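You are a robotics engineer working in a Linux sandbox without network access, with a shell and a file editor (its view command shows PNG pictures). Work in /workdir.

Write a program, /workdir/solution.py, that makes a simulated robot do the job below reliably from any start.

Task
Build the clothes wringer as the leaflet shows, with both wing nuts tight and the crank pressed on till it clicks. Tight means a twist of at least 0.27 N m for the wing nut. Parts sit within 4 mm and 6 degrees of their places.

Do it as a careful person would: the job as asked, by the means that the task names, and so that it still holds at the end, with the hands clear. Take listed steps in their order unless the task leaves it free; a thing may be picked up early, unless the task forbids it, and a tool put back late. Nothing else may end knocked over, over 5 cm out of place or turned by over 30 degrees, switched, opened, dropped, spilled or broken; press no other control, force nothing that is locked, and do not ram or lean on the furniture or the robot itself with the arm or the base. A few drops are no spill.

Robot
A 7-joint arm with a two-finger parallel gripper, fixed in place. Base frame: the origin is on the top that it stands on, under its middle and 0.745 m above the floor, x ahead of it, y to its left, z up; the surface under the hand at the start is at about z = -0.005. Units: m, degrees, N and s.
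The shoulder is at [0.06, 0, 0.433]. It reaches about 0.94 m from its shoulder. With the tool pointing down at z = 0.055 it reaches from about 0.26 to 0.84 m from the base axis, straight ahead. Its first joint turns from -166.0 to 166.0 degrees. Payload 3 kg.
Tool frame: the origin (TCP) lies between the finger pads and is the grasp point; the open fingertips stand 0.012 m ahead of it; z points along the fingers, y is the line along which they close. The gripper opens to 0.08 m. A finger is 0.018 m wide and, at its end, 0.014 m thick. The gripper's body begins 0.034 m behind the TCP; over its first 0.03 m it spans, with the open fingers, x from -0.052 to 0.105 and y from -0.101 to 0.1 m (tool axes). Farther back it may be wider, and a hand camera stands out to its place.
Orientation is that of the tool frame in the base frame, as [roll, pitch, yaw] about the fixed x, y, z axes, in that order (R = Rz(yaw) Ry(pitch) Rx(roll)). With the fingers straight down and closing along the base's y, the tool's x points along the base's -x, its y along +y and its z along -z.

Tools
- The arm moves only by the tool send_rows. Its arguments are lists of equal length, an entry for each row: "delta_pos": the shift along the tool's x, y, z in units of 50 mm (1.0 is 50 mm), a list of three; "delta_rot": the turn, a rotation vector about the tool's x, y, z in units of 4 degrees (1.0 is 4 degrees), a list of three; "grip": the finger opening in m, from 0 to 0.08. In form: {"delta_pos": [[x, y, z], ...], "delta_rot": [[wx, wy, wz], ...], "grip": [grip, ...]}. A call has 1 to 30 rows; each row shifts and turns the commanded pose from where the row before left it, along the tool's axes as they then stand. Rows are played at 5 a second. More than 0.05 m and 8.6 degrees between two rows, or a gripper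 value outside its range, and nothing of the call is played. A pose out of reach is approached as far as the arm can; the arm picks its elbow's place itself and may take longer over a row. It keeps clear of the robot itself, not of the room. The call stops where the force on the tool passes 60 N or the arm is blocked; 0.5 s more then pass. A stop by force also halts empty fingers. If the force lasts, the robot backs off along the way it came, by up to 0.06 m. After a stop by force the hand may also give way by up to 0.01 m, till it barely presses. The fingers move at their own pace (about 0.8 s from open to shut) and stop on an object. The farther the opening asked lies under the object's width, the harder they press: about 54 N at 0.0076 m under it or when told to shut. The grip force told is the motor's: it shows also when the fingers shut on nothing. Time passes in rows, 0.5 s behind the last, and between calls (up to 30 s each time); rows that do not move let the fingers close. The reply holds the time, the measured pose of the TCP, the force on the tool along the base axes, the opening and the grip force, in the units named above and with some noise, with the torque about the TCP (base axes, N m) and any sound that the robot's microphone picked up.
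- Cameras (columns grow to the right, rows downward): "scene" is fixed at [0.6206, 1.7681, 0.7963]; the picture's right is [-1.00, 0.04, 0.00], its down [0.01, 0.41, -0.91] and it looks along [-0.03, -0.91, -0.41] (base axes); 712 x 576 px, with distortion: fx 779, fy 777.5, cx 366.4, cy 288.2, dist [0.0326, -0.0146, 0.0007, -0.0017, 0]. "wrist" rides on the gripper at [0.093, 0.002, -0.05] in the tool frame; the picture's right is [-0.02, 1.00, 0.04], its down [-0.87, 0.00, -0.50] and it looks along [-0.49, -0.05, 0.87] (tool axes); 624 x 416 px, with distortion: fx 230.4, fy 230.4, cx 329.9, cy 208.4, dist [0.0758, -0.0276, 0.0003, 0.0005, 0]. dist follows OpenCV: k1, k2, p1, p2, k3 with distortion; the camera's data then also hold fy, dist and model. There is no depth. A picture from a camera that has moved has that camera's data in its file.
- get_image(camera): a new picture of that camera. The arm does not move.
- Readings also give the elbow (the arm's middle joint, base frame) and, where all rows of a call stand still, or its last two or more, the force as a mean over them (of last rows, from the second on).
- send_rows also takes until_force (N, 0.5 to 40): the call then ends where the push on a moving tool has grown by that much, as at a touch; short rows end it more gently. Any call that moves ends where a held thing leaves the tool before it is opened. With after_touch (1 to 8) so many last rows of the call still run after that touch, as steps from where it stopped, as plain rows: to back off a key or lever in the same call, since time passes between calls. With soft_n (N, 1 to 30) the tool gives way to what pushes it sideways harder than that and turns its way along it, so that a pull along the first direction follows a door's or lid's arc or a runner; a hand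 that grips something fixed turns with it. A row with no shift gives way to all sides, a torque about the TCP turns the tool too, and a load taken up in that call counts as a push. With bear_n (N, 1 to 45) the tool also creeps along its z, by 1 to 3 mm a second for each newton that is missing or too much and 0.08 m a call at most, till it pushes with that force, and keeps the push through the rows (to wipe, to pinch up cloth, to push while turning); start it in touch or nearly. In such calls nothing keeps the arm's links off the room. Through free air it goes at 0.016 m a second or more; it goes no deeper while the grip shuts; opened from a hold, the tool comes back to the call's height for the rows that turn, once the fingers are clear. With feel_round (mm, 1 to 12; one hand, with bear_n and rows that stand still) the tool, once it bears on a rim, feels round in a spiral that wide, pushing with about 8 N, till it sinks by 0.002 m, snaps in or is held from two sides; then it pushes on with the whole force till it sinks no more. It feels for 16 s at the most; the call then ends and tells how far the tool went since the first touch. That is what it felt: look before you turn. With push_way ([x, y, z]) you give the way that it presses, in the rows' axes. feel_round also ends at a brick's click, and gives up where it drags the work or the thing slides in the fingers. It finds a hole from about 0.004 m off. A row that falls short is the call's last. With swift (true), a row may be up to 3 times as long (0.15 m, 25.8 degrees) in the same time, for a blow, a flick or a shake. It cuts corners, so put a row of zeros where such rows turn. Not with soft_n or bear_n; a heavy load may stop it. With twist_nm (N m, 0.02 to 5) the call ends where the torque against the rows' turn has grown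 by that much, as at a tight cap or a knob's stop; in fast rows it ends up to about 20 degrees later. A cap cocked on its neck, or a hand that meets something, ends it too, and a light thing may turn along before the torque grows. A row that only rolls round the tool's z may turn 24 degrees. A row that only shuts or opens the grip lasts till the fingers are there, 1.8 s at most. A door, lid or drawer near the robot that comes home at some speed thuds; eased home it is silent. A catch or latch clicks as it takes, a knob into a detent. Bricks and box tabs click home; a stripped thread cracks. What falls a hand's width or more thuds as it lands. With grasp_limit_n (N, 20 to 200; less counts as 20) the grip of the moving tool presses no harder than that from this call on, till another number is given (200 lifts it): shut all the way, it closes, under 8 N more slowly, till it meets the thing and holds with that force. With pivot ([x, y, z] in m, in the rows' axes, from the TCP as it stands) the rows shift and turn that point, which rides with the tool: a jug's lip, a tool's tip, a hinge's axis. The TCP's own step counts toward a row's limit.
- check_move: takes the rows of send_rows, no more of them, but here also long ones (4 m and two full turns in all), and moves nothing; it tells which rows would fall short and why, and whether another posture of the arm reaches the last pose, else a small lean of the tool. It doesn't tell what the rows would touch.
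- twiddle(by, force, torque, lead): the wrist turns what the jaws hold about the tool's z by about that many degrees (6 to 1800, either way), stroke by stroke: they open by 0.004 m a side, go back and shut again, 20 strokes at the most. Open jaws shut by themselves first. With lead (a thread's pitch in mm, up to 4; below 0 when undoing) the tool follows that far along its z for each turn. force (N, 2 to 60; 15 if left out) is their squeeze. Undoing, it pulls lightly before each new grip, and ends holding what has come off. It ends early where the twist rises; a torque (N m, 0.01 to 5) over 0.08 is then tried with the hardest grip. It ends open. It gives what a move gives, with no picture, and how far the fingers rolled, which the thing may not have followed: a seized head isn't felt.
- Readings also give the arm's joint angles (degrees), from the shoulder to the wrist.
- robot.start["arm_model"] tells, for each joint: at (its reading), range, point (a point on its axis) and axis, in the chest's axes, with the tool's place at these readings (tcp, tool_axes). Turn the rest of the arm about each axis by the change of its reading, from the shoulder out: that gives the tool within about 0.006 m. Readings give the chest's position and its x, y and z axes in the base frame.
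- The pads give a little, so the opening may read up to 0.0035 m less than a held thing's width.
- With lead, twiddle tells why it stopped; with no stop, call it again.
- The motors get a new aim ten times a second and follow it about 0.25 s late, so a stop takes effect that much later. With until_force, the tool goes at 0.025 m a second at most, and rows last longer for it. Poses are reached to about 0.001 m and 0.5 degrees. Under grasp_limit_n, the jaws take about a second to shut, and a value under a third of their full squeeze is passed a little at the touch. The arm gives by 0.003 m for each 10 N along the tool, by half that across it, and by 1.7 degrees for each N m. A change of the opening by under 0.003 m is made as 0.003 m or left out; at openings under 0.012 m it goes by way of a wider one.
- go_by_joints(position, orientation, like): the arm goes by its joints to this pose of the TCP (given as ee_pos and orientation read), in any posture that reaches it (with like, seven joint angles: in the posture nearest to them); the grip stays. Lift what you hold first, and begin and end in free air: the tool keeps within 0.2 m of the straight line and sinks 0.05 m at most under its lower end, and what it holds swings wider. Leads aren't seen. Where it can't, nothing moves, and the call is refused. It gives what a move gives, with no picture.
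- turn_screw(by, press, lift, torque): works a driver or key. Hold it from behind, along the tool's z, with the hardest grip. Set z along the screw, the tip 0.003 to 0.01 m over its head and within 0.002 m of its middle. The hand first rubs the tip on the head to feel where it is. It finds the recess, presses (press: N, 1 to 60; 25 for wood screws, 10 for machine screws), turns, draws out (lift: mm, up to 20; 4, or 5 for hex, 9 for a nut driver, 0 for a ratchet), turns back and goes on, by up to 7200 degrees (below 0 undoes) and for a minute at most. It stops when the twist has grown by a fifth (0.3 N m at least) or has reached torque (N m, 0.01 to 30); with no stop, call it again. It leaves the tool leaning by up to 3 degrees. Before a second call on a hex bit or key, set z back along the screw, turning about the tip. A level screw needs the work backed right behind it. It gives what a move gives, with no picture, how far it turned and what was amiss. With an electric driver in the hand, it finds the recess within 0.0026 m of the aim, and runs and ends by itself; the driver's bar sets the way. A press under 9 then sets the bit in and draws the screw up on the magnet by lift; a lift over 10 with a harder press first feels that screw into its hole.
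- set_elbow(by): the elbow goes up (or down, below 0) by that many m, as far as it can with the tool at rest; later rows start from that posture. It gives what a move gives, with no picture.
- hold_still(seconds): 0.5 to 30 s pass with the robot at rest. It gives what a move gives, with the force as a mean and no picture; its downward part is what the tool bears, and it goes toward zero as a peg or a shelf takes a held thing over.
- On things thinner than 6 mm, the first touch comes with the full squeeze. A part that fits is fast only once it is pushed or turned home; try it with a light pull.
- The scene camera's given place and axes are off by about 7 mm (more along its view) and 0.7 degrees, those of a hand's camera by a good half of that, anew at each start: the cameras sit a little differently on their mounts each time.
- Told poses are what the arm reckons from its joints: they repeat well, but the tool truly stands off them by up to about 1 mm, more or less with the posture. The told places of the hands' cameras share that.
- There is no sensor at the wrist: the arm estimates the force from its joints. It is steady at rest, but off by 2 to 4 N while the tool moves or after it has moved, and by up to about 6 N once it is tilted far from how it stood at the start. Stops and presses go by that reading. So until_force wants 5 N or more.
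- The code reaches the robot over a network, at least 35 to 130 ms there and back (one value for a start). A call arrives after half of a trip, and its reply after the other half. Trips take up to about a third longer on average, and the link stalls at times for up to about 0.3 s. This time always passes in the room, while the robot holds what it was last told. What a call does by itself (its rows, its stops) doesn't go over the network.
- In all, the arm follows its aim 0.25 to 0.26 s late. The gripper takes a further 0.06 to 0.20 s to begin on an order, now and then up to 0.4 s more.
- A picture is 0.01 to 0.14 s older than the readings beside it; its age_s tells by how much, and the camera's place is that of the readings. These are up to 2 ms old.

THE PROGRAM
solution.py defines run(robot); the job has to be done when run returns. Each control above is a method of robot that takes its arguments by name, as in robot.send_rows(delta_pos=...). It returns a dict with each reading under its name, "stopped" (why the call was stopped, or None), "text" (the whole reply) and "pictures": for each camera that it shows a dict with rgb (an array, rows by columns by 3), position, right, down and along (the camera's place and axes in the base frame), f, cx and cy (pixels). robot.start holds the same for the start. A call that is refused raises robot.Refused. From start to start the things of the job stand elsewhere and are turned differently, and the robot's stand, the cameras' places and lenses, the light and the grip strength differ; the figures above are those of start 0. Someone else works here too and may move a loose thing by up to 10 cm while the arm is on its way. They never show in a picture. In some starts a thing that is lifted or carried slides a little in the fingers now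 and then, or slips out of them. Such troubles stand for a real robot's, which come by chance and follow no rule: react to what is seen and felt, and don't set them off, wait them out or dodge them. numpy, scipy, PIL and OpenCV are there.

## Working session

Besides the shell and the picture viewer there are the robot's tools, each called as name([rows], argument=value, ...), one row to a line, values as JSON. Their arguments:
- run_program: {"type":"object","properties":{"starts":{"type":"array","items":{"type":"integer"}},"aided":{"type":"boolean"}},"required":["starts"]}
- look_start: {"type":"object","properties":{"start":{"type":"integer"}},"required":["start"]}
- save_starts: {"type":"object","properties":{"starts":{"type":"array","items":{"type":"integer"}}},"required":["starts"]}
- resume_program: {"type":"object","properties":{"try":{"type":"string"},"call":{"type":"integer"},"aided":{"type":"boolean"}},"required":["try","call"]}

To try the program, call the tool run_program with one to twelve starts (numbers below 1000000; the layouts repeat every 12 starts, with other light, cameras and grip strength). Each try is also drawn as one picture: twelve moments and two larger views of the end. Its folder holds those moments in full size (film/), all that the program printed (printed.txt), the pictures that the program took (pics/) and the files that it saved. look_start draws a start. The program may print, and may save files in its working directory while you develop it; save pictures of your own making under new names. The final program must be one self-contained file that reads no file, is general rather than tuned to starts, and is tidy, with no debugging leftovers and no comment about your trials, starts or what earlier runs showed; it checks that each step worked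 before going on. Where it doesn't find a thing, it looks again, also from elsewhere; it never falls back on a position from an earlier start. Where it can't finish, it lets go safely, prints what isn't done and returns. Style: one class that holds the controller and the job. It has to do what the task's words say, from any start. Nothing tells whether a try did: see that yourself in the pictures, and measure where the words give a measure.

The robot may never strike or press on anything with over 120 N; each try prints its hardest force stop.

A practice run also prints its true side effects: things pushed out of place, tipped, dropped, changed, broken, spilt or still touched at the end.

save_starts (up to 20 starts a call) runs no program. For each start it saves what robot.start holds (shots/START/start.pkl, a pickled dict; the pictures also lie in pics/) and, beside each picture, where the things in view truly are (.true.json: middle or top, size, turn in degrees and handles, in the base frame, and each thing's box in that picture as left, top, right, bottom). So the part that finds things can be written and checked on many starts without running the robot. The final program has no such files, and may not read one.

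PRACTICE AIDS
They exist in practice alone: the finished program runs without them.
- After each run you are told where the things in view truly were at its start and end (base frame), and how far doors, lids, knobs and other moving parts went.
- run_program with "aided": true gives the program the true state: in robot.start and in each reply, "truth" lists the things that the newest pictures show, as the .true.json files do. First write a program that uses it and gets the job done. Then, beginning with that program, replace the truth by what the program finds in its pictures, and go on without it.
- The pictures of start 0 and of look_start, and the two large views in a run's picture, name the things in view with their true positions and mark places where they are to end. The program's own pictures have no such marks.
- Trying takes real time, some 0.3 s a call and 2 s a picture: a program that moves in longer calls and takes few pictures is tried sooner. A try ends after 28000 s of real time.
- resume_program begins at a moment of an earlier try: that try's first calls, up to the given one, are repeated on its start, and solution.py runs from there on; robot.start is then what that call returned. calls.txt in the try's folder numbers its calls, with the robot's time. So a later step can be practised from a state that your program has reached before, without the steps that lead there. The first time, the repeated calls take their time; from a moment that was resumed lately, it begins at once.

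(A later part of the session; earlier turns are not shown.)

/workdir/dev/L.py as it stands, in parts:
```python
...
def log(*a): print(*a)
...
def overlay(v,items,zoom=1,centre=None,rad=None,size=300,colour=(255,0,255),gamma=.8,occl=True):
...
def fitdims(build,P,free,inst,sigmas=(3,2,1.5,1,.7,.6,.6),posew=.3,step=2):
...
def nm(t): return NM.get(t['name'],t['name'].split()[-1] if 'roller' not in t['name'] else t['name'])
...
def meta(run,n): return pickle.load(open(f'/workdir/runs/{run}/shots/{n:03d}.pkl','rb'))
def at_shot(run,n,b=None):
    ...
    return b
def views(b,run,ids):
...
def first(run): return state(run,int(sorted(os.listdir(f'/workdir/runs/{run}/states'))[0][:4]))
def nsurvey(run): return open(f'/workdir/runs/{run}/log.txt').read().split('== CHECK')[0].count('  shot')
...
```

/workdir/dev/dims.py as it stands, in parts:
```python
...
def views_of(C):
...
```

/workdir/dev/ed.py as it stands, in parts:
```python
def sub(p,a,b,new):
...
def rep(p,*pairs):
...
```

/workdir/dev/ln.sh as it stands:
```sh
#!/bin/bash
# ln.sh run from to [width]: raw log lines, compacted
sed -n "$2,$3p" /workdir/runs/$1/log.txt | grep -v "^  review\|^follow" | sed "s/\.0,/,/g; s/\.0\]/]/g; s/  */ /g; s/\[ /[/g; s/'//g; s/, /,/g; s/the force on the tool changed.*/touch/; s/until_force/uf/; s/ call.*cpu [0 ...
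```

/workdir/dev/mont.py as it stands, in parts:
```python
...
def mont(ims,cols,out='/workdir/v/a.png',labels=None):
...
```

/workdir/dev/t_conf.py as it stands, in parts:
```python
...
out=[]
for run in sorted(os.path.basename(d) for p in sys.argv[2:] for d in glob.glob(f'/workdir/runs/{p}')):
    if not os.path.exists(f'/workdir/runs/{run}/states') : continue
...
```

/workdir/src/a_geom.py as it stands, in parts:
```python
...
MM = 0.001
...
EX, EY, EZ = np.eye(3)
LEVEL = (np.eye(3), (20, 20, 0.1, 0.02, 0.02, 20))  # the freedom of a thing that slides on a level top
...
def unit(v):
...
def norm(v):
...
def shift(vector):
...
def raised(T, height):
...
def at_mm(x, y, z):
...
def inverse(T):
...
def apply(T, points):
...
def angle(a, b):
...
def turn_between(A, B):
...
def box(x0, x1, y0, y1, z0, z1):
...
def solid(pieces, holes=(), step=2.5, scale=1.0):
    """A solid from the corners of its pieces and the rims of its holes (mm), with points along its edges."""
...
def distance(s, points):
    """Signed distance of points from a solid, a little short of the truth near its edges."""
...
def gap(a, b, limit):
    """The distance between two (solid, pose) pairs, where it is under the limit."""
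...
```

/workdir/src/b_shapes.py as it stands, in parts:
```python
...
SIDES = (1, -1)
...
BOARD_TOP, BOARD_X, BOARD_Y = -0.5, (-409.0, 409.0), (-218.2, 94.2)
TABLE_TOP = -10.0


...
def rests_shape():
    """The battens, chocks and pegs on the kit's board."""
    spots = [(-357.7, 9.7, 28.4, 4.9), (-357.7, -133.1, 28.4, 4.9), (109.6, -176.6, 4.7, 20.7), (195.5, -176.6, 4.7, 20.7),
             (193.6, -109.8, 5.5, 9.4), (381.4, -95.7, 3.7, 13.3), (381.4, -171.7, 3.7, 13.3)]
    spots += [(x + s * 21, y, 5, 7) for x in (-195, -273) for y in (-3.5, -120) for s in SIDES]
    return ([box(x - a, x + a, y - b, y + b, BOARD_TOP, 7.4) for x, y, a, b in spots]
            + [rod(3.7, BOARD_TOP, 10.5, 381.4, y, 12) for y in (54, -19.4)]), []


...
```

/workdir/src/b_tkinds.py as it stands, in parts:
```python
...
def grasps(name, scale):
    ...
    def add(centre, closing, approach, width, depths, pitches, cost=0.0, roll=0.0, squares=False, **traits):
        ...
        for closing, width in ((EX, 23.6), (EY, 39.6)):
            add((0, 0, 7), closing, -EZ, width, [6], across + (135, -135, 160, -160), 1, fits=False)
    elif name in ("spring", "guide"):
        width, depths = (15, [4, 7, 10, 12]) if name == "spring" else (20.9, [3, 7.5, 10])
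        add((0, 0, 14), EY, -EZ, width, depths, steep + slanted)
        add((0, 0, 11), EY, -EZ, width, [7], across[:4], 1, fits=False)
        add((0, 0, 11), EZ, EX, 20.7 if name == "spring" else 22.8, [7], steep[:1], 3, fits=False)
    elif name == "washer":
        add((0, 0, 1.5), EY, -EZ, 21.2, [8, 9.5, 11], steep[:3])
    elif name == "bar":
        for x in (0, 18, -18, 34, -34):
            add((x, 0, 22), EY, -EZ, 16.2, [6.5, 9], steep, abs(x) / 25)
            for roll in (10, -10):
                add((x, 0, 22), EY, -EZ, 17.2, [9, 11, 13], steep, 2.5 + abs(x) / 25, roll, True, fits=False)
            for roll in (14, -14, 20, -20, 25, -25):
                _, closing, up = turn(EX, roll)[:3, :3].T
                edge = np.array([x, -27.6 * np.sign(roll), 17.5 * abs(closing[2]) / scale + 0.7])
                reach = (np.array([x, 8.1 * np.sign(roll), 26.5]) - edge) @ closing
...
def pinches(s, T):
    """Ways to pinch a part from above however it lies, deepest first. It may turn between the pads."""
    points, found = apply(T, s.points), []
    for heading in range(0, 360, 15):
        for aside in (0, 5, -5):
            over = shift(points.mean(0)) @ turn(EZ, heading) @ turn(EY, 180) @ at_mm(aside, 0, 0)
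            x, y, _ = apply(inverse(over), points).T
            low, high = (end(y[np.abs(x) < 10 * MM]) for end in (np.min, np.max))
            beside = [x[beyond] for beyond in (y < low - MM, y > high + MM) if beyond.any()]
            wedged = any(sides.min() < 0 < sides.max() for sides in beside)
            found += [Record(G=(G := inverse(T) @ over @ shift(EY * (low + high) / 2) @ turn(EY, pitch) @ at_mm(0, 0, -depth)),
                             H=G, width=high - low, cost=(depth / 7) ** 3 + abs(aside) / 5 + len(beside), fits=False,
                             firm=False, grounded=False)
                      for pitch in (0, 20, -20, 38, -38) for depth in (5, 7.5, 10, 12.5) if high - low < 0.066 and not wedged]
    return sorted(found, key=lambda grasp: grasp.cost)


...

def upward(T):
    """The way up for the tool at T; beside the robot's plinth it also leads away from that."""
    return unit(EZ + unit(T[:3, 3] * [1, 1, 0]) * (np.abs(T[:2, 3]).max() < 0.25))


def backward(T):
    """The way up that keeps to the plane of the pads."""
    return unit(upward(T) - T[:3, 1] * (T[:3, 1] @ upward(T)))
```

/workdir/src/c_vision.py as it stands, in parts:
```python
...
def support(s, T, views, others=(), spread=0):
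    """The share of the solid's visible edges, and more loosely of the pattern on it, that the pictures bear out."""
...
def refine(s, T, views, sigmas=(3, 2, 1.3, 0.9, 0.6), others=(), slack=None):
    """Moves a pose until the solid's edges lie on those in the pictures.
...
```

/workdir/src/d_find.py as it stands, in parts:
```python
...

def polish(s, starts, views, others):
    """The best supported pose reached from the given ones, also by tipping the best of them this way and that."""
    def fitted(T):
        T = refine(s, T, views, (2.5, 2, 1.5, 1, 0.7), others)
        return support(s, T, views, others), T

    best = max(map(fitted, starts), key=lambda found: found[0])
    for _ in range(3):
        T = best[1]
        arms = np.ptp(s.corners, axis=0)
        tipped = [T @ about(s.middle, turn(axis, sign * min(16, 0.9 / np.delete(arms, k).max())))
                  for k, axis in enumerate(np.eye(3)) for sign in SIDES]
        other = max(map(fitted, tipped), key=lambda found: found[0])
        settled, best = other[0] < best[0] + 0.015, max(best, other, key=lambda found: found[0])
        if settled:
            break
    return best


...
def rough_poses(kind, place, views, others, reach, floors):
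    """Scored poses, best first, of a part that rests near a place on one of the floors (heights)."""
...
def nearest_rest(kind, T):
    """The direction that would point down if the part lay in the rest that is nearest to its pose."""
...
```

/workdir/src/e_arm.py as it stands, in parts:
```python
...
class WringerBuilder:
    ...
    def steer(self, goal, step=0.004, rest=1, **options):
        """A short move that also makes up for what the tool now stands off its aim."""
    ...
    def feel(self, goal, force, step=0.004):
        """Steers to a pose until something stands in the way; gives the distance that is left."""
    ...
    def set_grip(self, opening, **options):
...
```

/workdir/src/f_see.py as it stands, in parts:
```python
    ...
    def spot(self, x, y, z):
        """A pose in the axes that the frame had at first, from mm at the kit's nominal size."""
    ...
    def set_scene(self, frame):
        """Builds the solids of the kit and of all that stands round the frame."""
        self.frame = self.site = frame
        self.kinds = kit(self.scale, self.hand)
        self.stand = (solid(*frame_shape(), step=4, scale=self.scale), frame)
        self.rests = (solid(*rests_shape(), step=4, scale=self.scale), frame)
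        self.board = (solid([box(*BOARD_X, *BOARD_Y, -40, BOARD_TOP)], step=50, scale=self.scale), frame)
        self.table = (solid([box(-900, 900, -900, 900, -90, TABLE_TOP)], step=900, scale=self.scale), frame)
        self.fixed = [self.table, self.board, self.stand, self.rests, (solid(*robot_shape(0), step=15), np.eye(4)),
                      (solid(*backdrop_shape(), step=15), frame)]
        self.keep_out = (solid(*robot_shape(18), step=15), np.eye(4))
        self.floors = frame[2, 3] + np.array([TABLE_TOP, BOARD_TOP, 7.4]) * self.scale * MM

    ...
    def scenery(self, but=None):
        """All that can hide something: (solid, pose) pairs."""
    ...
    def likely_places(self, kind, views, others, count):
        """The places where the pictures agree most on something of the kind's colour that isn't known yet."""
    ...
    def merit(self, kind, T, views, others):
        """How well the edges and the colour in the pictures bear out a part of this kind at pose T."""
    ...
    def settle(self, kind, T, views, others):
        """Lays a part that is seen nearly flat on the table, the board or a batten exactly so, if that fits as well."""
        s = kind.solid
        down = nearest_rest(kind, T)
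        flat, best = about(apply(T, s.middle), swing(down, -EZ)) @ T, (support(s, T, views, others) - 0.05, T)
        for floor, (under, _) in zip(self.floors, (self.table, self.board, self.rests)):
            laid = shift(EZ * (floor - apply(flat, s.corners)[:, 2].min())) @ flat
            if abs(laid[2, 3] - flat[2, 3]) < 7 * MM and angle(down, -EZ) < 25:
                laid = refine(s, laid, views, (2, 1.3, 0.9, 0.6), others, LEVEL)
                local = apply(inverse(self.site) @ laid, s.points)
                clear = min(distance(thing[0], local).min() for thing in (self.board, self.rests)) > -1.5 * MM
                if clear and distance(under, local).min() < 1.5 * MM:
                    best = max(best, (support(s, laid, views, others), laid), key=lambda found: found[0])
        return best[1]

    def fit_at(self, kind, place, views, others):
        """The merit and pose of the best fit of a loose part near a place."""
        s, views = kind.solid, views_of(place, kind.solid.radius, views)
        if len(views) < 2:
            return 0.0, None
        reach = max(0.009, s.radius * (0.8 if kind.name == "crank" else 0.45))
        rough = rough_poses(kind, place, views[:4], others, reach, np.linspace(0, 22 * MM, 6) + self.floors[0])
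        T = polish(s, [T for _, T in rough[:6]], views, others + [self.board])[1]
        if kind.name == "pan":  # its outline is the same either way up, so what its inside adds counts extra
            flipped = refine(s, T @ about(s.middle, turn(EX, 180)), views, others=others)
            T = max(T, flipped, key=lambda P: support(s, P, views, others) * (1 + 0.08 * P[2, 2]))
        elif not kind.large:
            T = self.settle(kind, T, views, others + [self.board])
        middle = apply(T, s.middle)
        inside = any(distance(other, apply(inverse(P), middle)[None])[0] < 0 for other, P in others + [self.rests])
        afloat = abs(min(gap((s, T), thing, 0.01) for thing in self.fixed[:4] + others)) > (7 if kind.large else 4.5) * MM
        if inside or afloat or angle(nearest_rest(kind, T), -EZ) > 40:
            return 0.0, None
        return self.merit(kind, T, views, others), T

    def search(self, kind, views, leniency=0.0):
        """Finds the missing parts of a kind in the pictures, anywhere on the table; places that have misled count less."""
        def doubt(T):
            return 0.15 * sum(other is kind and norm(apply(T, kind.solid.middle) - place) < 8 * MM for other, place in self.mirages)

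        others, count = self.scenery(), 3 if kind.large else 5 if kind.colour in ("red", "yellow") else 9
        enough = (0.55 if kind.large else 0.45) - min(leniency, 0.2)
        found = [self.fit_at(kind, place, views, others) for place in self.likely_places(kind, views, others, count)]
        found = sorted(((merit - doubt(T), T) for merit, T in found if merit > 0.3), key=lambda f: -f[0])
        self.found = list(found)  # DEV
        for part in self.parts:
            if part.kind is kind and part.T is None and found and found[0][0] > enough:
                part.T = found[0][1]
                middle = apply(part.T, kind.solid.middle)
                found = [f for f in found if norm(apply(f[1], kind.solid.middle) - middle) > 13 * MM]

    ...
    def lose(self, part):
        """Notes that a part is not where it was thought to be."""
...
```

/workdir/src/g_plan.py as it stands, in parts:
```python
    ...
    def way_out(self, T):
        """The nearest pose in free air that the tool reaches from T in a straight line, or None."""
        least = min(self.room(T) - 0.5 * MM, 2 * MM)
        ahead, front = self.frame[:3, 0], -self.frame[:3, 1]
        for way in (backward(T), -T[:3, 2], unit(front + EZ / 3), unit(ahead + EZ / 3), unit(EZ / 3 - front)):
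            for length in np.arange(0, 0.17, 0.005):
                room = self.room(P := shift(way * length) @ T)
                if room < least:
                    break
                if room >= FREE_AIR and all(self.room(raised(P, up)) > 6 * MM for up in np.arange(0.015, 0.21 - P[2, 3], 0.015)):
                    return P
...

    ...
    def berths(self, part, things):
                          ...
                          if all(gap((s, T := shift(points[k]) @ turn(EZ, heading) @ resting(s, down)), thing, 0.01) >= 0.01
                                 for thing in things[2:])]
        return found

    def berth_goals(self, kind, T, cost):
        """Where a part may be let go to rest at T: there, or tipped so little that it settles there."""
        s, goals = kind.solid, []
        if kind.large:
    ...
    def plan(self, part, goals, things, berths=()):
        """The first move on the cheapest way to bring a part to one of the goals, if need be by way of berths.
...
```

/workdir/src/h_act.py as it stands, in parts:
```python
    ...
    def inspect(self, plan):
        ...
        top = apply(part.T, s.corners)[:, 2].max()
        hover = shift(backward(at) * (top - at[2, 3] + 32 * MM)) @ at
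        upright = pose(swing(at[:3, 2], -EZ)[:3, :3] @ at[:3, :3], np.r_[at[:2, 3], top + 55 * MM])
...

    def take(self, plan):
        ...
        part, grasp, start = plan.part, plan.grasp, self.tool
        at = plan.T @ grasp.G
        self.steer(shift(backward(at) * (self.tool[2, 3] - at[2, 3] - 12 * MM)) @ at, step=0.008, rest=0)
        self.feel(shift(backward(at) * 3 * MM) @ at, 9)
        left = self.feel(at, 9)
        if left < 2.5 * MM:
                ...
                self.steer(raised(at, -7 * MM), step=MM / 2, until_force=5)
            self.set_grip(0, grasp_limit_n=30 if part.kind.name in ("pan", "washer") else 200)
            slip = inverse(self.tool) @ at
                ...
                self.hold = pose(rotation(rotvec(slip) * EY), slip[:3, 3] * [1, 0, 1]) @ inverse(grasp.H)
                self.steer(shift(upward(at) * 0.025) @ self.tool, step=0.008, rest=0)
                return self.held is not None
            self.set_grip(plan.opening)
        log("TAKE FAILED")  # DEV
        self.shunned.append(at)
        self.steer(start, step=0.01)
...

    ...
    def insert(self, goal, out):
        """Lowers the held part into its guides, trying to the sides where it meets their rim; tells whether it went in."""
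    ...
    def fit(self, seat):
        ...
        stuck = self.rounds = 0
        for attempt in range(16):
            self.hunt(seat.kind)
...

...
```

View /workdir/v/a.png

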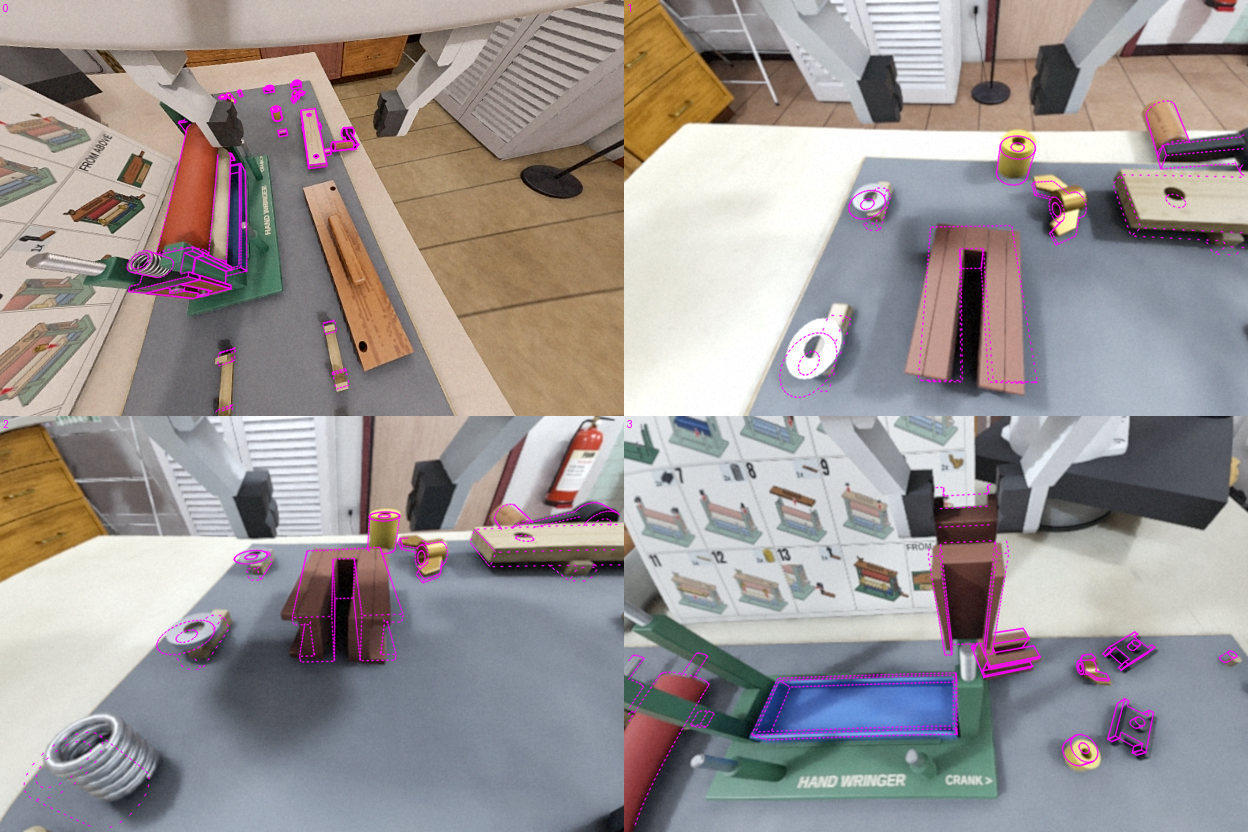

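```bash
cd /workdir/dev && cat > e1.py <<'EOF'
from L import *
for run,ids,name,true in (('030_start35',range(100,104),'bar',[-92,-160,13]),('030_start25',range(81,85),'bar',[-195,-51,30]),('030_start28',None,'spring',[238,-124,7])):
    if ids is None:
        n=0
        for l in open(f'/workdir/runs/{run}/log.txt'):
            if l.startswith('  shot'): n=int(l.split()[1])
            if l.startswith('SEEK spring'): break
        ids=range(n-3,n+1)
    b=at_shot(run,ids[-1]); k=b.kinds[name]; k.rests=k.falls; V=views(b,run,ids); o=b.scenery()
    P=b.likely_places(k,V,o,9); print(run,ids,[(apply(inverse(b.site),p)/MM).round().tolist() for p in P])
    for place in P[:2]+[apply(b.frame,np.array(true)*MM)]:
        vs=views_of(place,k.solid.radius,V); m,T=b.fit_at(k,place,V,o); print('  ',len(vs),round(m,2),T is not None and (apply(inverse(b.site),T[:3,3])/MM,T[2,:3],b.terms))
        if k.large:
            r=rough_poses(k,place,vs[:4],o,k.solid.radius*.45,np.linspace(0,.022,6)+b.floors[0]); print('     ',[(round(float(s),2),T[2,:3].round(1).tolist()) for s,T in r[:6]])
EOF
python e1.py; cat dims.py | head -30
```

```text
030_start35 range(100, 104) [[-48.0, -158.0, 24.0]]
   4 0.0 False
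      [(0.79, [0.0, 0.0, 1.0]), (0.68, [0.0, -0.6, -0.8]), (0.67, [0.0, 0.0, 1.0]), (0.64, [0.0, 0.0, 1.0]), (0.62, [0.0, -1.0, 0.0]), (0.61, [0.0, -0.6, -0.8])]
   4 0.91 (array([ -90.49, -160.54,   -0.19]), array([ 0.  , -0.02,  1.  ]), (0.69, 0.85, 0.0))
      [(0.81, [0.0, 0.0, 1.0]), (0.68, [0.0, -0.6, -0.8]), (0.68, [0.0, 0.0, 1.0]), (0.64, [0.0, 0.0, 1.0]), (0.63, [0.0, -1.0, 0.0]), (0.62, [0.0, -0.6, -0.8])]
030_start25 range(81, 85) [[-224.0, -10.0, 24.0], [-168.0, -98.0, 24.0], [-248.0, -250.0, 24.0], [-128.0, -250.0, 24.0], [-556.0, -222.0, 24.0]]
   4 0.0 False
      [(0.72, [0.0, 0.0, 1.0]), (0.59, [0.0, -0.6, -0.8]), (0.58, [0.0, -0.6, -0.8]), (0.56, [0.0, -1.0, 0.0]), (0.56, [0.0, -1.0, 0.0]), (0.55, [0.0, 0.0, 1.0])]
   4 0.0 False
      [(0.68, [0.0, 0.0, 1.0]), (0.58, [0.0, -0.6, -0.8]), (0.57, [0.0, -0.6, -0.8]), (0.56, [0.0, -1.0, 0.0]), (0.56, [0.0, 0.0, 1.0]), (0.54, [0.0, 0.0, 1.0])]
   4 0.0 False
      [(0.71, [0.0, 0.0, 1.0]), (0.59, [0.0, -0.6, -0.8]), (0.59, [0.0, -0.6, -0.8]), (0.56, [0.0, -1.0, 0.0]), (0.55, [0.0, 0.0, 1.0]), (0.54, [0.0, -1.0, 0.0])]
030_start28 range(57, 61) [[232.0, -122.0, 17.0], [388.0, -182.0, 17.0], [384.0, -98.0, 17.0], [220.0, 6.0, 17.0], [112.0, 86.0, 17.0], [108.0, 98.0, 17.0], [336.0, -218.0, 17.0], [88.0, 90.0, 17.0], [140.0, -62.0, 17.0]]
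   4 0.0 False
   3 0.0 False
   4 0.0 False
import sys,pickle; sys.path.insert(0,'/workdir/dev')
import base
from mont import mont, Image
exec(open('/workdir/src/a_geom.py').read()); exec(open('/workdir/src/c_vision.py').read())
np.set_printoptions(precision=2,suppress=True,linewidth=200)
def views_of(C):
    V=[]
    for c in C:
        v=make_view(dict(rgb=c.rgb,right=c.R[:,0],down=c.R[:,1],along=c.R[:,2],position=c.p,f=c.K[0,0],fy=c.K[1,1],cx=c.K[0,2],cy=c.K[1,2],dist=c.d)); v.name=c.name; v.tool=pose(c.tR,c.tp); v.opening=c.opening
        v.free[265:,:240]=False; v.free[265:,420:]=False; V.append(v)
    return V
def draw(s,T,v,size=300,pad=1.1,centre=None,rad=None,dots=True,others=()):
    c=apply(T,s.middle) if centre is None else centre; uv=project(v,c); r=(rad or s.radius)*pad*v.f/((c-v.T[:3,3])@v.T[:3,2]); z=size/(2*r)
    M=np.array([[-z,0,size/2+uv[0]*z],[0,-z,size/2+uv[1]*z]]); im=cv2.warpAffine(v.rgb,M,(size,size),flags=cv2.INTER_CUBIC)
    im=(255*(im/255.)**.75).astype(np.uint8)
    if dots:
        _,_,px,n=outline(s,T,v,others)
        for p,q in zip(px@M[:,:2].T+M[:,2],n):
            t=np.array([-q[1],q[0]])*1.2; cv2.line(im,tuple(((p-t)*16).astype(int)),tuple(((p+t)*16).astype(int)),(255,0,255),1,cv2.LINE_AA,4)
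    return Image.fromarray(im)
def fitdims(build,P,free,inst,sigmas=(4,3,2,1.5,1,.7,.6,.6),handeye=False,scale_free=False):
    """inst: list of Record(T,views,scale). build(P)->(pieces,holes)."""
    for sg in sigmas:
        pc,ho=build(Record(**P)); c0=np.vstack(pc+[h for h,_ in ho]); D=[]
        for k in free:
            a,b=build(Record(**{**P,k:P[k]+.01})); D.append((np.vstack(a+[h for h,_ in b])-c0)/.01*MM)
        n=len(free)+13*len(inst); Js=[];Pl=[];Tr=[]
        for i,o in enumerate(inst):
            s=solid(pc,ho,step=getattr(o,'step',2),scale=o.scale); o.s=s; f,g,sh=s.src; mid=apply(o.T,s.middle); o.mid=mid
            for v in o.views:
```

```bash
cd /workdir/dev && cat > e1.py <<'EOF'
from L import *
run,ids,name,true='030_start28',range(57,61),'spring',[238,-124,7]
b=at_shot(run,ids[-1]); k=b.kinds[name]; V=views(b,run,ids); o=b.scenery(); place=apply(b.frame,np.array(true)*MM); s=k.solid
r=rough_poses(k,place,V,o,.009,np.linspace(0,.022,6)+b.floors[0]); F=lambda T:(apply(inverse(b.site)@T,s.middle)/MM,T[:3,2]@b.site[:3,:3])
for sc,T in r[:6]:
    P=refine(s,T,V,(2.5,2,1.5,1,.7),o); print(round(sc,2),*F(T),round(support(s,T,V,o),2),'->',*F(P),round(support(s,P,V,o),2))
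sc,T=polish(s,[T for _,T in r[:6]],V,o); print(sc,*F(T)); T=b.settle(k,T,V,o); print(*F(T),[round(gap((s,T),t,.01)/MM,1) for t in b.fixed[:4]+o])
ims=[overlay(v,[(s,T)]+o,centre=place,rad=.03,size=300) for v in V]
# rests
P=dict(x1=-195,x2=-273,y1=-3.5,y2=-120,a=21,t=5,w=7,h=14,h0=3,bx=409,bx2=-409,by=-218.2,by2=94.2)
def build(p):
    pc=[box(x+s*p.a-p.t,x+s*p.a+p.t,y-p.w,y+p.w,-.5,p.h) for x in (p.x1,p.x2) for y in (p.y1,p.y2) for s in SIDES]
    pc+=[box(x-p.a+p.t,x+p.a-p.t,y-p.w,y+p.w,-.5,p.h0) for x in (p.x1,p.x2) for y in (p.y1,p.y2)]
    return pc,[]
b=at_shot('030_start35',104); V=views(b,'030_start35',range(100,128)); V=views_of(apply(b.site,[-.235,-.06,0]),.05,V,8)
P.update(t=3,w=5,a=23)
inst=[Record(T=b.site,views=V,scale=b.scale)]
fitdims(build,P,['x1','x2','y1','y2','a','t','w','h','h0'],inst,sigmas=(4,3,3,2,2,1.5,1,.7,.6),posew=1e6)
ims+=[overlay(v,[(inst[0].s,b.site)],centre=apply(b.site,[-.235,-.06,0]),rad=.09,size=300) for v in V[:4]]
mont(ims,4)
for k in range(24,36):
    run=f'030_start{k}'; b=first(run); V=views(b,run,range(1,nsurvey(run)+1)); print(k,round(b.scale,3),end=' ')
    fitdims(lambda p:([box(p.bx2,p.bx,p.by,p.by2,-10,-.5)],[]),dict(P),['bx','bx2','by','by2'],[Record(T=b.site,views=V,scale=b.scale,others=b.scenery())],posew=1e6,step=6)
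EOF
python e1.py
```

```text
0.61 [ 238.   -124.      5.83] [ 0.91 -0.42  0.  ] 0.4 -> [ 242.36 -123.76    0.52] [ 0.99 -0.15  0.02] 0.43
0.61 [ 239.64 -122.85    5.83] [ 1.   -0.02  0.  ] 0.38 -> [ 245.9  -122.39    1.92] [0.92 0.16 0.36] 0.35
0.61 [ 239.64 -122.85   10.23] [ 0.97 -0.22  0.  ] 0.38 -> [ 242.55 -119.94    6.46] [ 1.   -0.    0.04] 0.39
0.58 [ 238.   -124.     10.23] [ 0.8 -0.6  0. ] 0.34 -> [ 238.46 -121.27    6.56] [ 0.83 -0.52 -0.2 ] 0.35
0.57 [ 238.   -124.      4.86] [-0.  0.  1.] 0.38 -> [ 240.96 -122.66    0.01] [-0.32 -0.    0.95] 0.34
0.57 [ 239.64 -122.85    5.83] [0.98 0.19 0.  ] 0.34 -> [ 245.13 -122.65    1.37] [0.96 0.15 0.24] 0.36
0.4259275174036465 [ 242.36 -123.76    0.52] [ 0.99 -0.15  0.02]
[ 243.27 -119.66    6.99] [1.   0.07 0.  ] [np.float64(10.0), np.float64(0.1), 10.0, 10.0, 10.0, 10.0, 10.0, 10.0, 10.0, 10.0, 10.0, 10.0, np.float64(-5.7), 10.0, 10.0, 10.0, 10.0, 10.0, 10.0, 10.0, 10.0, 10.0]
w 0.653 rms 0.39 {'x1': -198.47, 'x2': -270.12, 'y1': -4.79, 'y2': -119.64, 'a': 21.88, 't': 0.09, 'w': 5.62, 'h': 17.81, 'h0': 2.97}
24 1.002 w 0.684 rms 0.355 {'bx': 406.03, 'bx2': -406.42, 'by': -215.42, 'by2': 91.23}
25 0.969 w 0.708 rms 0.337 {'bx': 406.6, 'bx2': -406.72, 'by': -215.11, 'by2': 91.67}
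26 1.012 w 0.716 rms 0.277 {'bx': 406.21, 'bx2': -405.98, 'by': -215.29, 'by2': 91.48}
27 1.012 w 0.678 rms 0.331 {'bx': 405.6, 'bx2': -405.89, 'by': -214.84, 'by2': 91.33}
28 1.04 w 0.73 rms 0.351 {'bx': 406.22, 'bx2': -406.6, 'by': -215.32, 'by2': 91.66}
29 0.984 w 0.738 rms 0.274 {'bx': 406.32, 'bx2': -406.4, 'by': -215.03, 'by2': 91.65}
30 1.024 w 0.717 rms 0.304 {'bx': 406.38, 'bx2': -406.53, 'by': -215.33, 'by2': 91.57}
31 0.967 w 0.722 rms 0.314 {'bx': 406.67, 'bx2': -406.68, 'by': -215.6, 'by2': 91.45}
32 0.983 w 0.718 rms 0.283 {'bx': 406.18, 'bx2': -405.7, 'by': -214.99, 'by2': 91.3}
33 1.021 w 0.743 rms 0.327 {'bx': 406.23, 'bx2': -406.35, 'by': -215.59, 'by2': 91.4}
34 0.99 w 0.715 rms 0.332 {'bx': 406.2, 'bx2': -405.97, 'by': -214.95, 'by2': 91.45}
35 0.986 w 0.711 rms 0.339 {'bx': 406.58, 'bx2': -405.66, 'by': -215.37, 'by2': 91.61}
```

View /workdir/v/a.png

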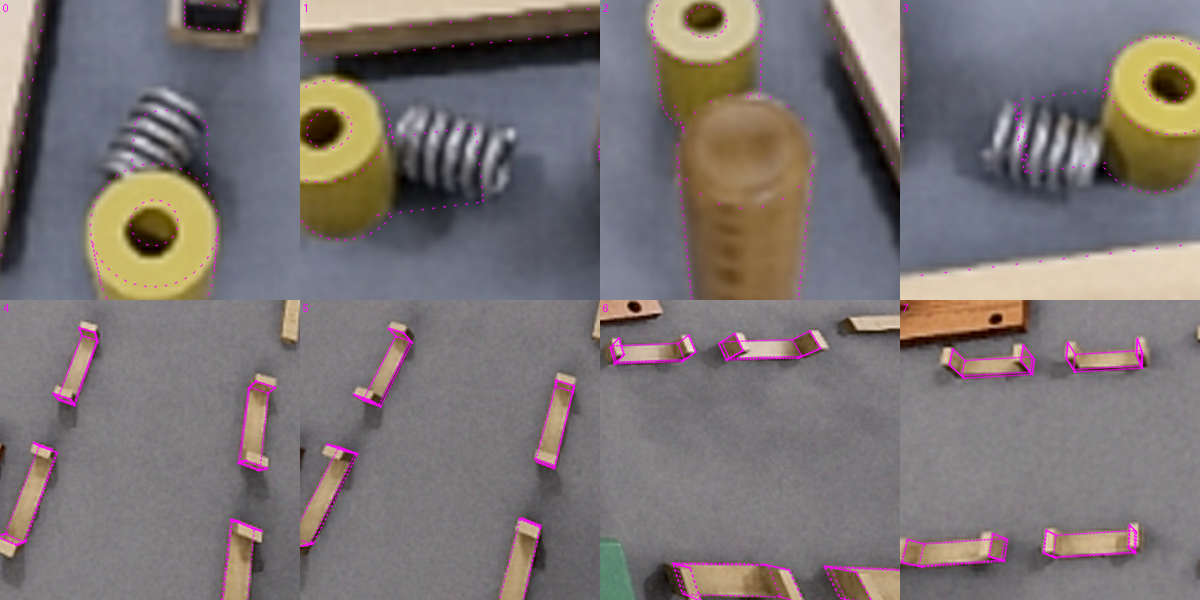

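```bash
cd /workdir && grep -n "^follow" runs/030_start26/log.txt | head -4; cd dev; cat > e1.py <<'EOF'
from L import *
run='030_start26'; b=first(run); s=solid([box(-406.2,406.2,-215.3,91.5,-10,-.5)],step=5,scale=b.scale)
for ids in (range(22,26),range(34,40),(42,43),range(44,48),(53,),range(60,63)):
    V=views(b,run,ids); T=refine(s,b.site,V,(5,4,3,2,1.3,.9),slack=LEVEL); F=refine(b.stand[0],b.site,V,(5,4,3,2,1.3,.9),slack=LEVEL)
    print(ids,(T-b.site)[:3,3]@b.site[:3,:3]/MM,round(turn_between(T,b.site),2),round(support(s,T,V),2),'frame',(F-b.site)[:3,3]@b.site[:3,:3]/MM,round(turn_between(F,b.site),2),round(support(b.stand[0],F,V),2),[meta(run,i)['pic'].get('age_s') for i in ids][:2])
P=dict(x1=-198.5,x2=-270.1,y1=-4.8,y2=-119.6,a=22,t=2.3,w=5.6,h=17.8,h0=3)
def build(p):
    pc=[box(x+s*p.a-p.t,x+s*p.a+p.t,y-p.w,y+p.w,-.5,p.h) for x in (p.x1,p.x2) for y in (p.y1,p.y2) for s in SIDES]
    pc+=[box(x-p.a+p.t,x+p.a-p.t,y-p.w,y+p.w,-.5,p.h0) for x in (p.x1,p.x2) for y in (p.y1,p.y2)]
    return pc,[]
b=at_shot('030_start35',104); V=views(b,'030_start35',range(100,128)); V=views_of(apply(b.site,[-.235,-.06,0]),.05,V,8)
fitdims(build,P,list(P),[Record(T=b.site,views=V,scale=b.scale)],sigmas=(1.5,1,1,.7,.6),posew=1e6)
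EOF
python e1.py; cd ..; bash dev/ln.sh 030_start26 228 240 150
```

```text
74:follow 1 0.44 0.46 [-0.5 -0.2 -0.1] 0.13
419:follow 3 0.27 0.57 [ 0.4 -3.1 -0. ] 0.38
461:follow 1 0.53 0.54 [-0.4 -0.1 -0.1] 0.05
605:follow 1 0.53 0.53 [0.1 0.3 0. ] 0.19
range(22, 26) [ 0.14 -0.01 -0.19] 0.03 0.65 frame [-0.16  0.27  0.07] 0.08 0.54 [0.033, 0.021]
range(34, 40) [ 0.6  -0.01 -0.15] 0.03 0.61 frame [-0.19  0.12 -0.08] 0.05 0.51 [0.044, 0.036]
(42, 43) [ 0.92 -3.22  0.02] 0.41 0.53 frame [0. 0. 0.] 0.0 0.0 [0.048, 0.034]
range(44, 48) [ 0.82 -2.74 -0.06] 0.44 0.64 frame [-0.61 -2.04 -0.11] 0.79 0.41 [0.048, 0.019]
(53,) [ 1.   -3.09 -0.  ] 0.38 0.56 frame [ 0.18 -3.15 -0.06] 0.44 0.53 [0.05]
range(60, 63) [ 0.87 -2.93 -0.09] 0.4 0.74 frame [ 0.4  -3.08 -0.  ] 0.35 0.56 [0.046, 0.051]
w 0.652 rms 0.391 {'x1': -198.46, 'x2': -270.13, 'y1': -4.79, 'y2': -119.65, 'a': 21.86, 't': -0.05, 'w': 5.62, 'h': 17.8, 'h0': 2.94}
 play 5 at [352.8 123.4 19.7] err [-0.6 -0.5 -0.2] 0.36 [3.8,-1,0.4] open 0.0548 q [33,42,18,141,-41,44,17] 
 play 7 {uf: 9} at [346.2 128.9 8.4] err [0.3 -0.4 0.1] 0.12 [4.2,-2.4,-0.9] open 0.0548 q [34,44,16,141,-43,41,18] 
 play 2 {uf: 9} at [345.8 131.4 6. ] err [-0.2 0. 0.3] 0.17 [5.4,-0.8,-0.4] open 0.0548 q [34,44,16,141,-43,41,18] 
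 play 2 {grasp_limit_n: 200} at [345.9 131.4 5.9] err [-0.3 0. 0.2] 0.26 [5.3,-0.8,-0.3] open 0.0406 q [34,44,16,141,-43,41,18] 
took fork width 42.9 40.6 [0.1 -0.6 0.2] 58.7
 play 6 at [348.8 113.6 23.8] err [0.4 -0.2 0.4] 0.17 [3,-1.5,-0.7] open 0.0406 q [32,42,18,140,-41,44,15] 
travel [323.5 -124.2 29.3] [110,110] False
 play 18 at [323.8 -123.9 34.1] err [-0.4 0.1 -0.2] 0.22 [2.6,-0.3,-3.2] open 0.0406 q [23,57,17,96,-11,68,15] 
 play 3 {uf: 10} at [323.7 -123.7 29.1] err [-0.8 -0.1 -0.4] 0.36 [1.5,0.1,-2.5] open 0.0406 q [23,58,17,96,-11,67,15] 
 play 8 {uf: 7} at [323.9 -124.5 15.3] err [-0.7 0.5 0.6] 0.17 [0.6,-0.5,0.9] open 0.0406 q [24,59,17,94,-11,66,15] 
 play 2 at [323.9 -124.5 15.3] err [-0.7 0.5 0.6] 0.18 [1.8,0.1,-3.4] open 0.0466 q [23,59,17,94,-11,66,15] 
 play 11 at [323. -125.3 58.5] err [-0.3 0.5 -0.6] 0.36 [1.8,-0.9,-2.2] open 0.0466 q [22,54,18,98,-10,69,15] 
plan fork moves 2 cost 24.8 at [326.2 -151.9 11.3] up [1. -0. -0.] l15 h275 > l67 h297 drop 0 w40 G[4.8 0. 31.6] 
```

```bash
cd /workdir && cat > dev/e1.py <<'EOF'
import sys; sys.path.insert(0,'/workdir/dev')
from ed import *
rep('src/b_shapes.py',
'''    spots += [(x + s * 21, y, 5, 7) for x in (-195, -273) for y in (-3.5, -120) for s in SIDES]
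    return ([box(x - a, x + a, y - b, y + b, BOARD_TOP, 7.4) for x, y, a, b in spots]
''','''    chocks = [box(x + a, x + b, y - 6, y + 6, BOARD_TOP, top) for x in (-198.5, -270.1) for y in (-4.8, -119.6)
              for a, b, top in ((-26, -21.9, 17.8), (-21.9, 21.9, 3), (21.9, 26, 17.8))]
    return (chocks + [box(x - a, x + a, y - b, y + b, BOARD_TOP, BATTEN_TOP) for x, y, a, b in spots]
''',
'TABLE_TOP = -10.0\n','TABLE_TOP, BATTEN_TOP = -10.0, 7.4\nSHELF_REST = (152.5, -176.6, BATTEN_TOP)\n')
sub('src/b_tkinds.py','def upward(T):',None,'''def backward(T):
    """The way up for the tool at T that keeps to the plane of the pads."""
    return unit(EZ - T[:3, 1] * T[2, 1])


def outward(T):
    """The way along the pads that leads away from the robot's plinth, for a tool that stands beside it; else zero."""
    way = unit(T[:3, 3] * [1, 1, 0]) * (np.abs(T[:2, 3]).max() < 0.25)
    return way - T[:3, 1] * (T[:3, 1] @ way)


def backed(T, length):
    """The tool's pose on the way to or from a grasp, so far above it."""
    return shift(backward(T) * length + outward(T) * max(0, length - 14 * MM)) @ T
''')
rep('src/b_tkinds.py',
'''        add((0, 0, 1.5), EY, -EZ, 21.2, [8, 9.5, 11], steep[:3])
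''','''        add((0, 0, 1.5), EY, -EZ, 21.2, [8, 9.5], steep[:3])
        add((0, 0, 1.5), EY, -EZ, 21.2, [12.5], steep[:1], 2, grounded=True)
''',
'''        x, y, _ = apply(inverse(over), points).T
''','''        x, y, z = apply(inverse(over), points).T
''',
'''                      for pitch in (0, 20, -20, 38, -38) for depth in (5, 7.5, 10, 12.5) if high - low < 0.066 and not wedged]''',
'''                      for pitch in (0, 20, -20, 38, -38)[:1 if flat else 5] for depth in (5, 7.5, 10, 12.5)
                      if high - low < 0.066 and not wedged]''',
'''firm=False, grounded=False)
''','''firm=False, grounded=flat and depth > 10)
''',
'''            x, y, z = apply(inverse(over), points).T
''','''            x, y, _ = apply(inverse(over), points).T
''',
'''    points, found = apply(T, s.points), []
''','''    points, found = apply(T, s.points), []
    flat = np.ptp(points[:, 2]) < 6 * MM
''')
rep('src/g_plan.py',
'''        for way in (backward(T), -T[:3, 2],''','''        for way in (unit(backward(T) + outward(T)), backward(T), -T[:3, 2],''',
''' unit(ahead + EZ / 3), unit(EZ / 3 - front)):''',''' unit(ahead + EZ / 3),
                    unit(EZ / 3 - front)):''',
'''                                 for thing in things[2:])]
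        return found
''','''                                 for thing in things[2:])]
        if kind.name == "shelf":
            found += [(0.0, T) for T in (self.spot(*SHELF_REST) @ at_mm(x, 0, 0) for x in (0, 20, -20))
                      if all(gap((s, T), thing, 0.005) >= 0.005 for thing in things[4:])]
        return found
''')
rep('src/h_act.py',
'''hover = shift(backward(at) * (top - at[2, 3] + 32 * MM)) @ at''','''hover = backed(at, top - at[2, 3] + 32 * MM)''',
'''        self.steer(shift(backward(at) * (self.tool[2, 3] - at[2, 3] - 12 * MM)) @ at, step=0.008, rest=0)
        self.feel(shift(backward(at) * 3 * MM) @ at, 9)
''','''        self.steer(backed(at, self.tool[2, 3] - at[2, 3] - 12 * MM), step=0.008, rest=0)
        for height in (14, 3) if outward(at).any() else (3,):
            self.feel(backed(at, height * MM), 9)
''',
'''                self.steer(shift(upward(at) * 0.025) @ self.tool, step=0.008, rest=0)
''','''                self.steer(raised(self.tool, 0.015 if outward(at).any() else 0.025), step=0.008, rest=0)
''',
'''            self.set_grip(plan.opening)
        log("TAKE''','''            self.set_grip(plan.opening)
            self.lose(part)
        log("TAKE''',
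'''30 if part.kind.name in ("pan", "washer") else 200)''','''30 if gentle else 200)''',
'''        at = plan.T @ grasp.G
        self.steer(backed''','''        at, gentle = plan.T @ grasp.G, part.kind.name in ("pan", "washer") or not (grasp.firm or part.kind.large)
        self.steer(backed''',
'for attempt in range(16):','for attempt in range(24):')
rep('src/f_see.py','np.array([TABLE_TOP, BOARD_TOP, 7.4])','np.array([TABLE_TOP, BOARD_TOP, BATTEN_TOP])')
sub('src/f_see.py','    def fit_at(self','    def search(self','''    def plausible(self, kind, T, others):
        """Whether a loose part can be at pose T: on something, in nothing, and about as it would come to rest."""
        s, middle = kind.solid, apply(T, kind.solid.middle)
        inside = any(distance(other, apply(inverse(P), middle)[None])[0] < 0 for other, P in others + [self.rests])
        afloat = abs(min(gap((s, T), thing, 0.01) for thing in self.fixed[:4] + others)) > (7 if kind.large else 4.5) * MM
        return not inside and not afloat and angle(nearest_rest(kind, T), -EZ) < (33 if kind.name == "bar" else 40)

    def fit_at(self, kind, place, views, others):
        """The merit and pose of the best fit of a loose part near a place."""
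        def worth(T):
            """A large part's outline is much the same either way up, so what its top adds counts extra."""
            return support(s, T, views, hiding) * (1 + 0.08 * T[2, 2] * kind.large) + self.plausible(kind, T, others)

        s, views, hiding = kind.solid, views_of(place, kind.solid.radius, views), others + [self.board]
        if len(views) < 2:
            return 0.0, None
        reach = max(0.009, s.radius * (0.8 if kind.name == "crank" else 0.45))
        rough = [T for _, T in rough_poses(kind, place, views[:4], others, reach, np.arange(7) * 4.7 * MM + self.floors[0])]
        fits = [polish(s, rough[:6], views, hiding, worth)]
        if not kind.large:
            fits = [self.settle(kind, T, views, hiding) for T in fits + rough[:3]]
        return max(((self.merit(kind, T, views, others), T) for T in fits if self.plausible(kind, T, others)),
                   key=lambda found: found[0], default=(0.0, None))

''')
rep('src/d_find.py','''def polish(s, starts, views, others):
    """The best supported pose reached''','''def polish(s, starts, views, others, worth):
    """The pose of most worth reached''','''        return support(s, T, views, others), T

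    best = max(map(fitted, starts)''','''        return worth(T), T

    best = max(map(fitted, starts)''','''            break
    return best
''','''            break
    return best[1]
''')
EOF
python dev/e1.py; cat dev/t_sv.py; cat > dev/t_seek.py <<'EOF'
from L import *
import re
for run in sorted(os.path.basename(d) for p in sys.argv[1:] for d in glob.glob(f'/workdir/runs/{p}')):
    n=0; out=[]; fresh=False
    for l in open(f'/workdir/runs/{run}/log.txt'):
        if l.startswith('  shot'): n=int(l.split()[1])
        if l.startswith('DROPPED'): fresh=True
        m=re.match(r'SEEK ([a-z ]+) (\d+)',l)
        if m and fresh:
            fresh=False; b=at_shot(run,n); k=b.kinds[m[1]]; k.rests=k.falls; ids=range(n-int(m[2])+1,n+1); V=views(b,run,ids); b.search(k,V)
            tr=[np.array(t['centre']) for i in ids for t in meta(run,i)['truth'] or [] if nm(t)==m[1]]
            out.append(f"{m[1][:5]}#{n} "+(f"{b.found[0][0]:.2f} e{min([norm(apply(b.found[0][1],k.solid.middle)-t)/MM for t in tr],default=-1):.1f}" if b.found else 'NONE'))
    if out: print(run[1:].replace('_start',':'),' | '.join(out),flush=True)
EOF
cd dev; (timeout 570 python t_seek.py '030_start2*' '025_*' > /tmp/a.txt 2>&1 & timeout 570 python t_seek.py '030_start3*' > /tmp/b.txt 2>&1; wait); cat /tmp/a.txt /tmp/b.txt
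```

```text
from L import *
import L
for run in sys.argv[1:]:
    b=first(run); old=[(p.kind.name,p.T) for p in b.parts]; b.mirages=[]; b.rounds=0
    V=views(b,run,range(1,nsurvey(run)+1))
    for p in b.parts: p.T=None
    t=time.time(); ms=[]
    for kind in b.kinds.values():
        b.search(kind,V); ms.append(kind.name[:3]+':'+'/'.join(f'{f[0]:.2f}'[1:] for f in b.found[:kind.count+1]))
    tr=truth(int(run.split('start')[1])%12)
    out=[]
    for p in b.parts:
        if p.T is None: out.append('MISSING '+p.kind.name); continue
        c=apply(p.T,p.kind.solid.middle)
        d=min([norm((c-np.array(x['centre']))[:2]) for x in (tr['things'] if isinstance(tr,dict) else tr) if nm(x)==p.kind.name] or [0])
        d2=min([norm(c-apply(T,p.kind.solid.middle)) for n,T in old if n==p.kind.name and T is not None] or [1])
        if d2>.003: out.append(f'{p.kind.name} true{d/MM:.0f} old{d2/MM:.0f}')
    print(run,round(time.time()-t),out,' '.join(ms),flush=True)
25:24 bar#60 0.78 e0.7
25:26 bar#65 0.84 e0.8 | nut#119 0.74 e-1.0 | nut#127 0.73 e-1.0 | nut#133 0.72 e-1.0 | guide#154 0.81 e0.8
25:32 shelf#103 0.45 e242.1
25:33 bar#57 0.89 e1.3 | nut#88 0.73 e-1.0
25:35 sprin#68 0.58 e1.0 | sprin#74 0.71 e1.3
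30:24 sprin#60 0.60 e1.1 | washe#81 0.95 e0.6 | washe#87 0.95 e0.5 | guide#140 0.94 e0.6 | guide#150 1.00 e0.7
30:25 pan#19 0.92 e0.4 | block#50 0.67 e0.5 | block#60 0.66 e0.5 | sprin#73 0.70 e0.8 | bar#84 0.89 e1.3
30:26 fork#25 0.79 e0.7 | block#108 0.58 e0.9 | block#118 0.62 e1.1 | bar#139 0.86 e0.7 | washe#150 1.00 e0.6 | washe#160 0.97 e0.4
30:27 fork#32 0.82 e0.3 | sprin#60 0.69 e0.4 | sprin#74 0.60 e0.4 | bar#86 0.83 e0.9 | washe#104 NONE
30:28 sprin#60 0.43 e2.7
30:30 pan#20 0.67 e0.6
30:31 top r#51 0.85 e0.9 | sprin#70 0.79 e0.4 | sprin#76 0.76 e0.8 | washe#112 0.94 e0.5 | shelf#143 1.00 e1.5
30:32 fork#25 0.81 e0.8 | block#60 0.66 e0.9 | guide#131 1.02 e0.6 | crank#145 0.72 e1.9
30:33 fork#25 0.77 e0.7 | top r#54 0.89 e0.4 | nut#104 0.76 e-1.0 | guide#126 NONE
30:34 fork#25 0.41 e9.3 | fork#31 0.92 e0.7 | block#76 0.70 e0.8 | sprin#86 0.67 e1.0 | nut#134 0.80 e-1.0
30:35 fork#25 0.83 e1.1 | fork#35 0.84 e1.8 | block#55 0.62 e1.4 | block#67 0.67 e1.3 | bar#103 0.91 e1.7 | washe#156 0.95 e1.7 | washe#165 0.95 e1.5
```

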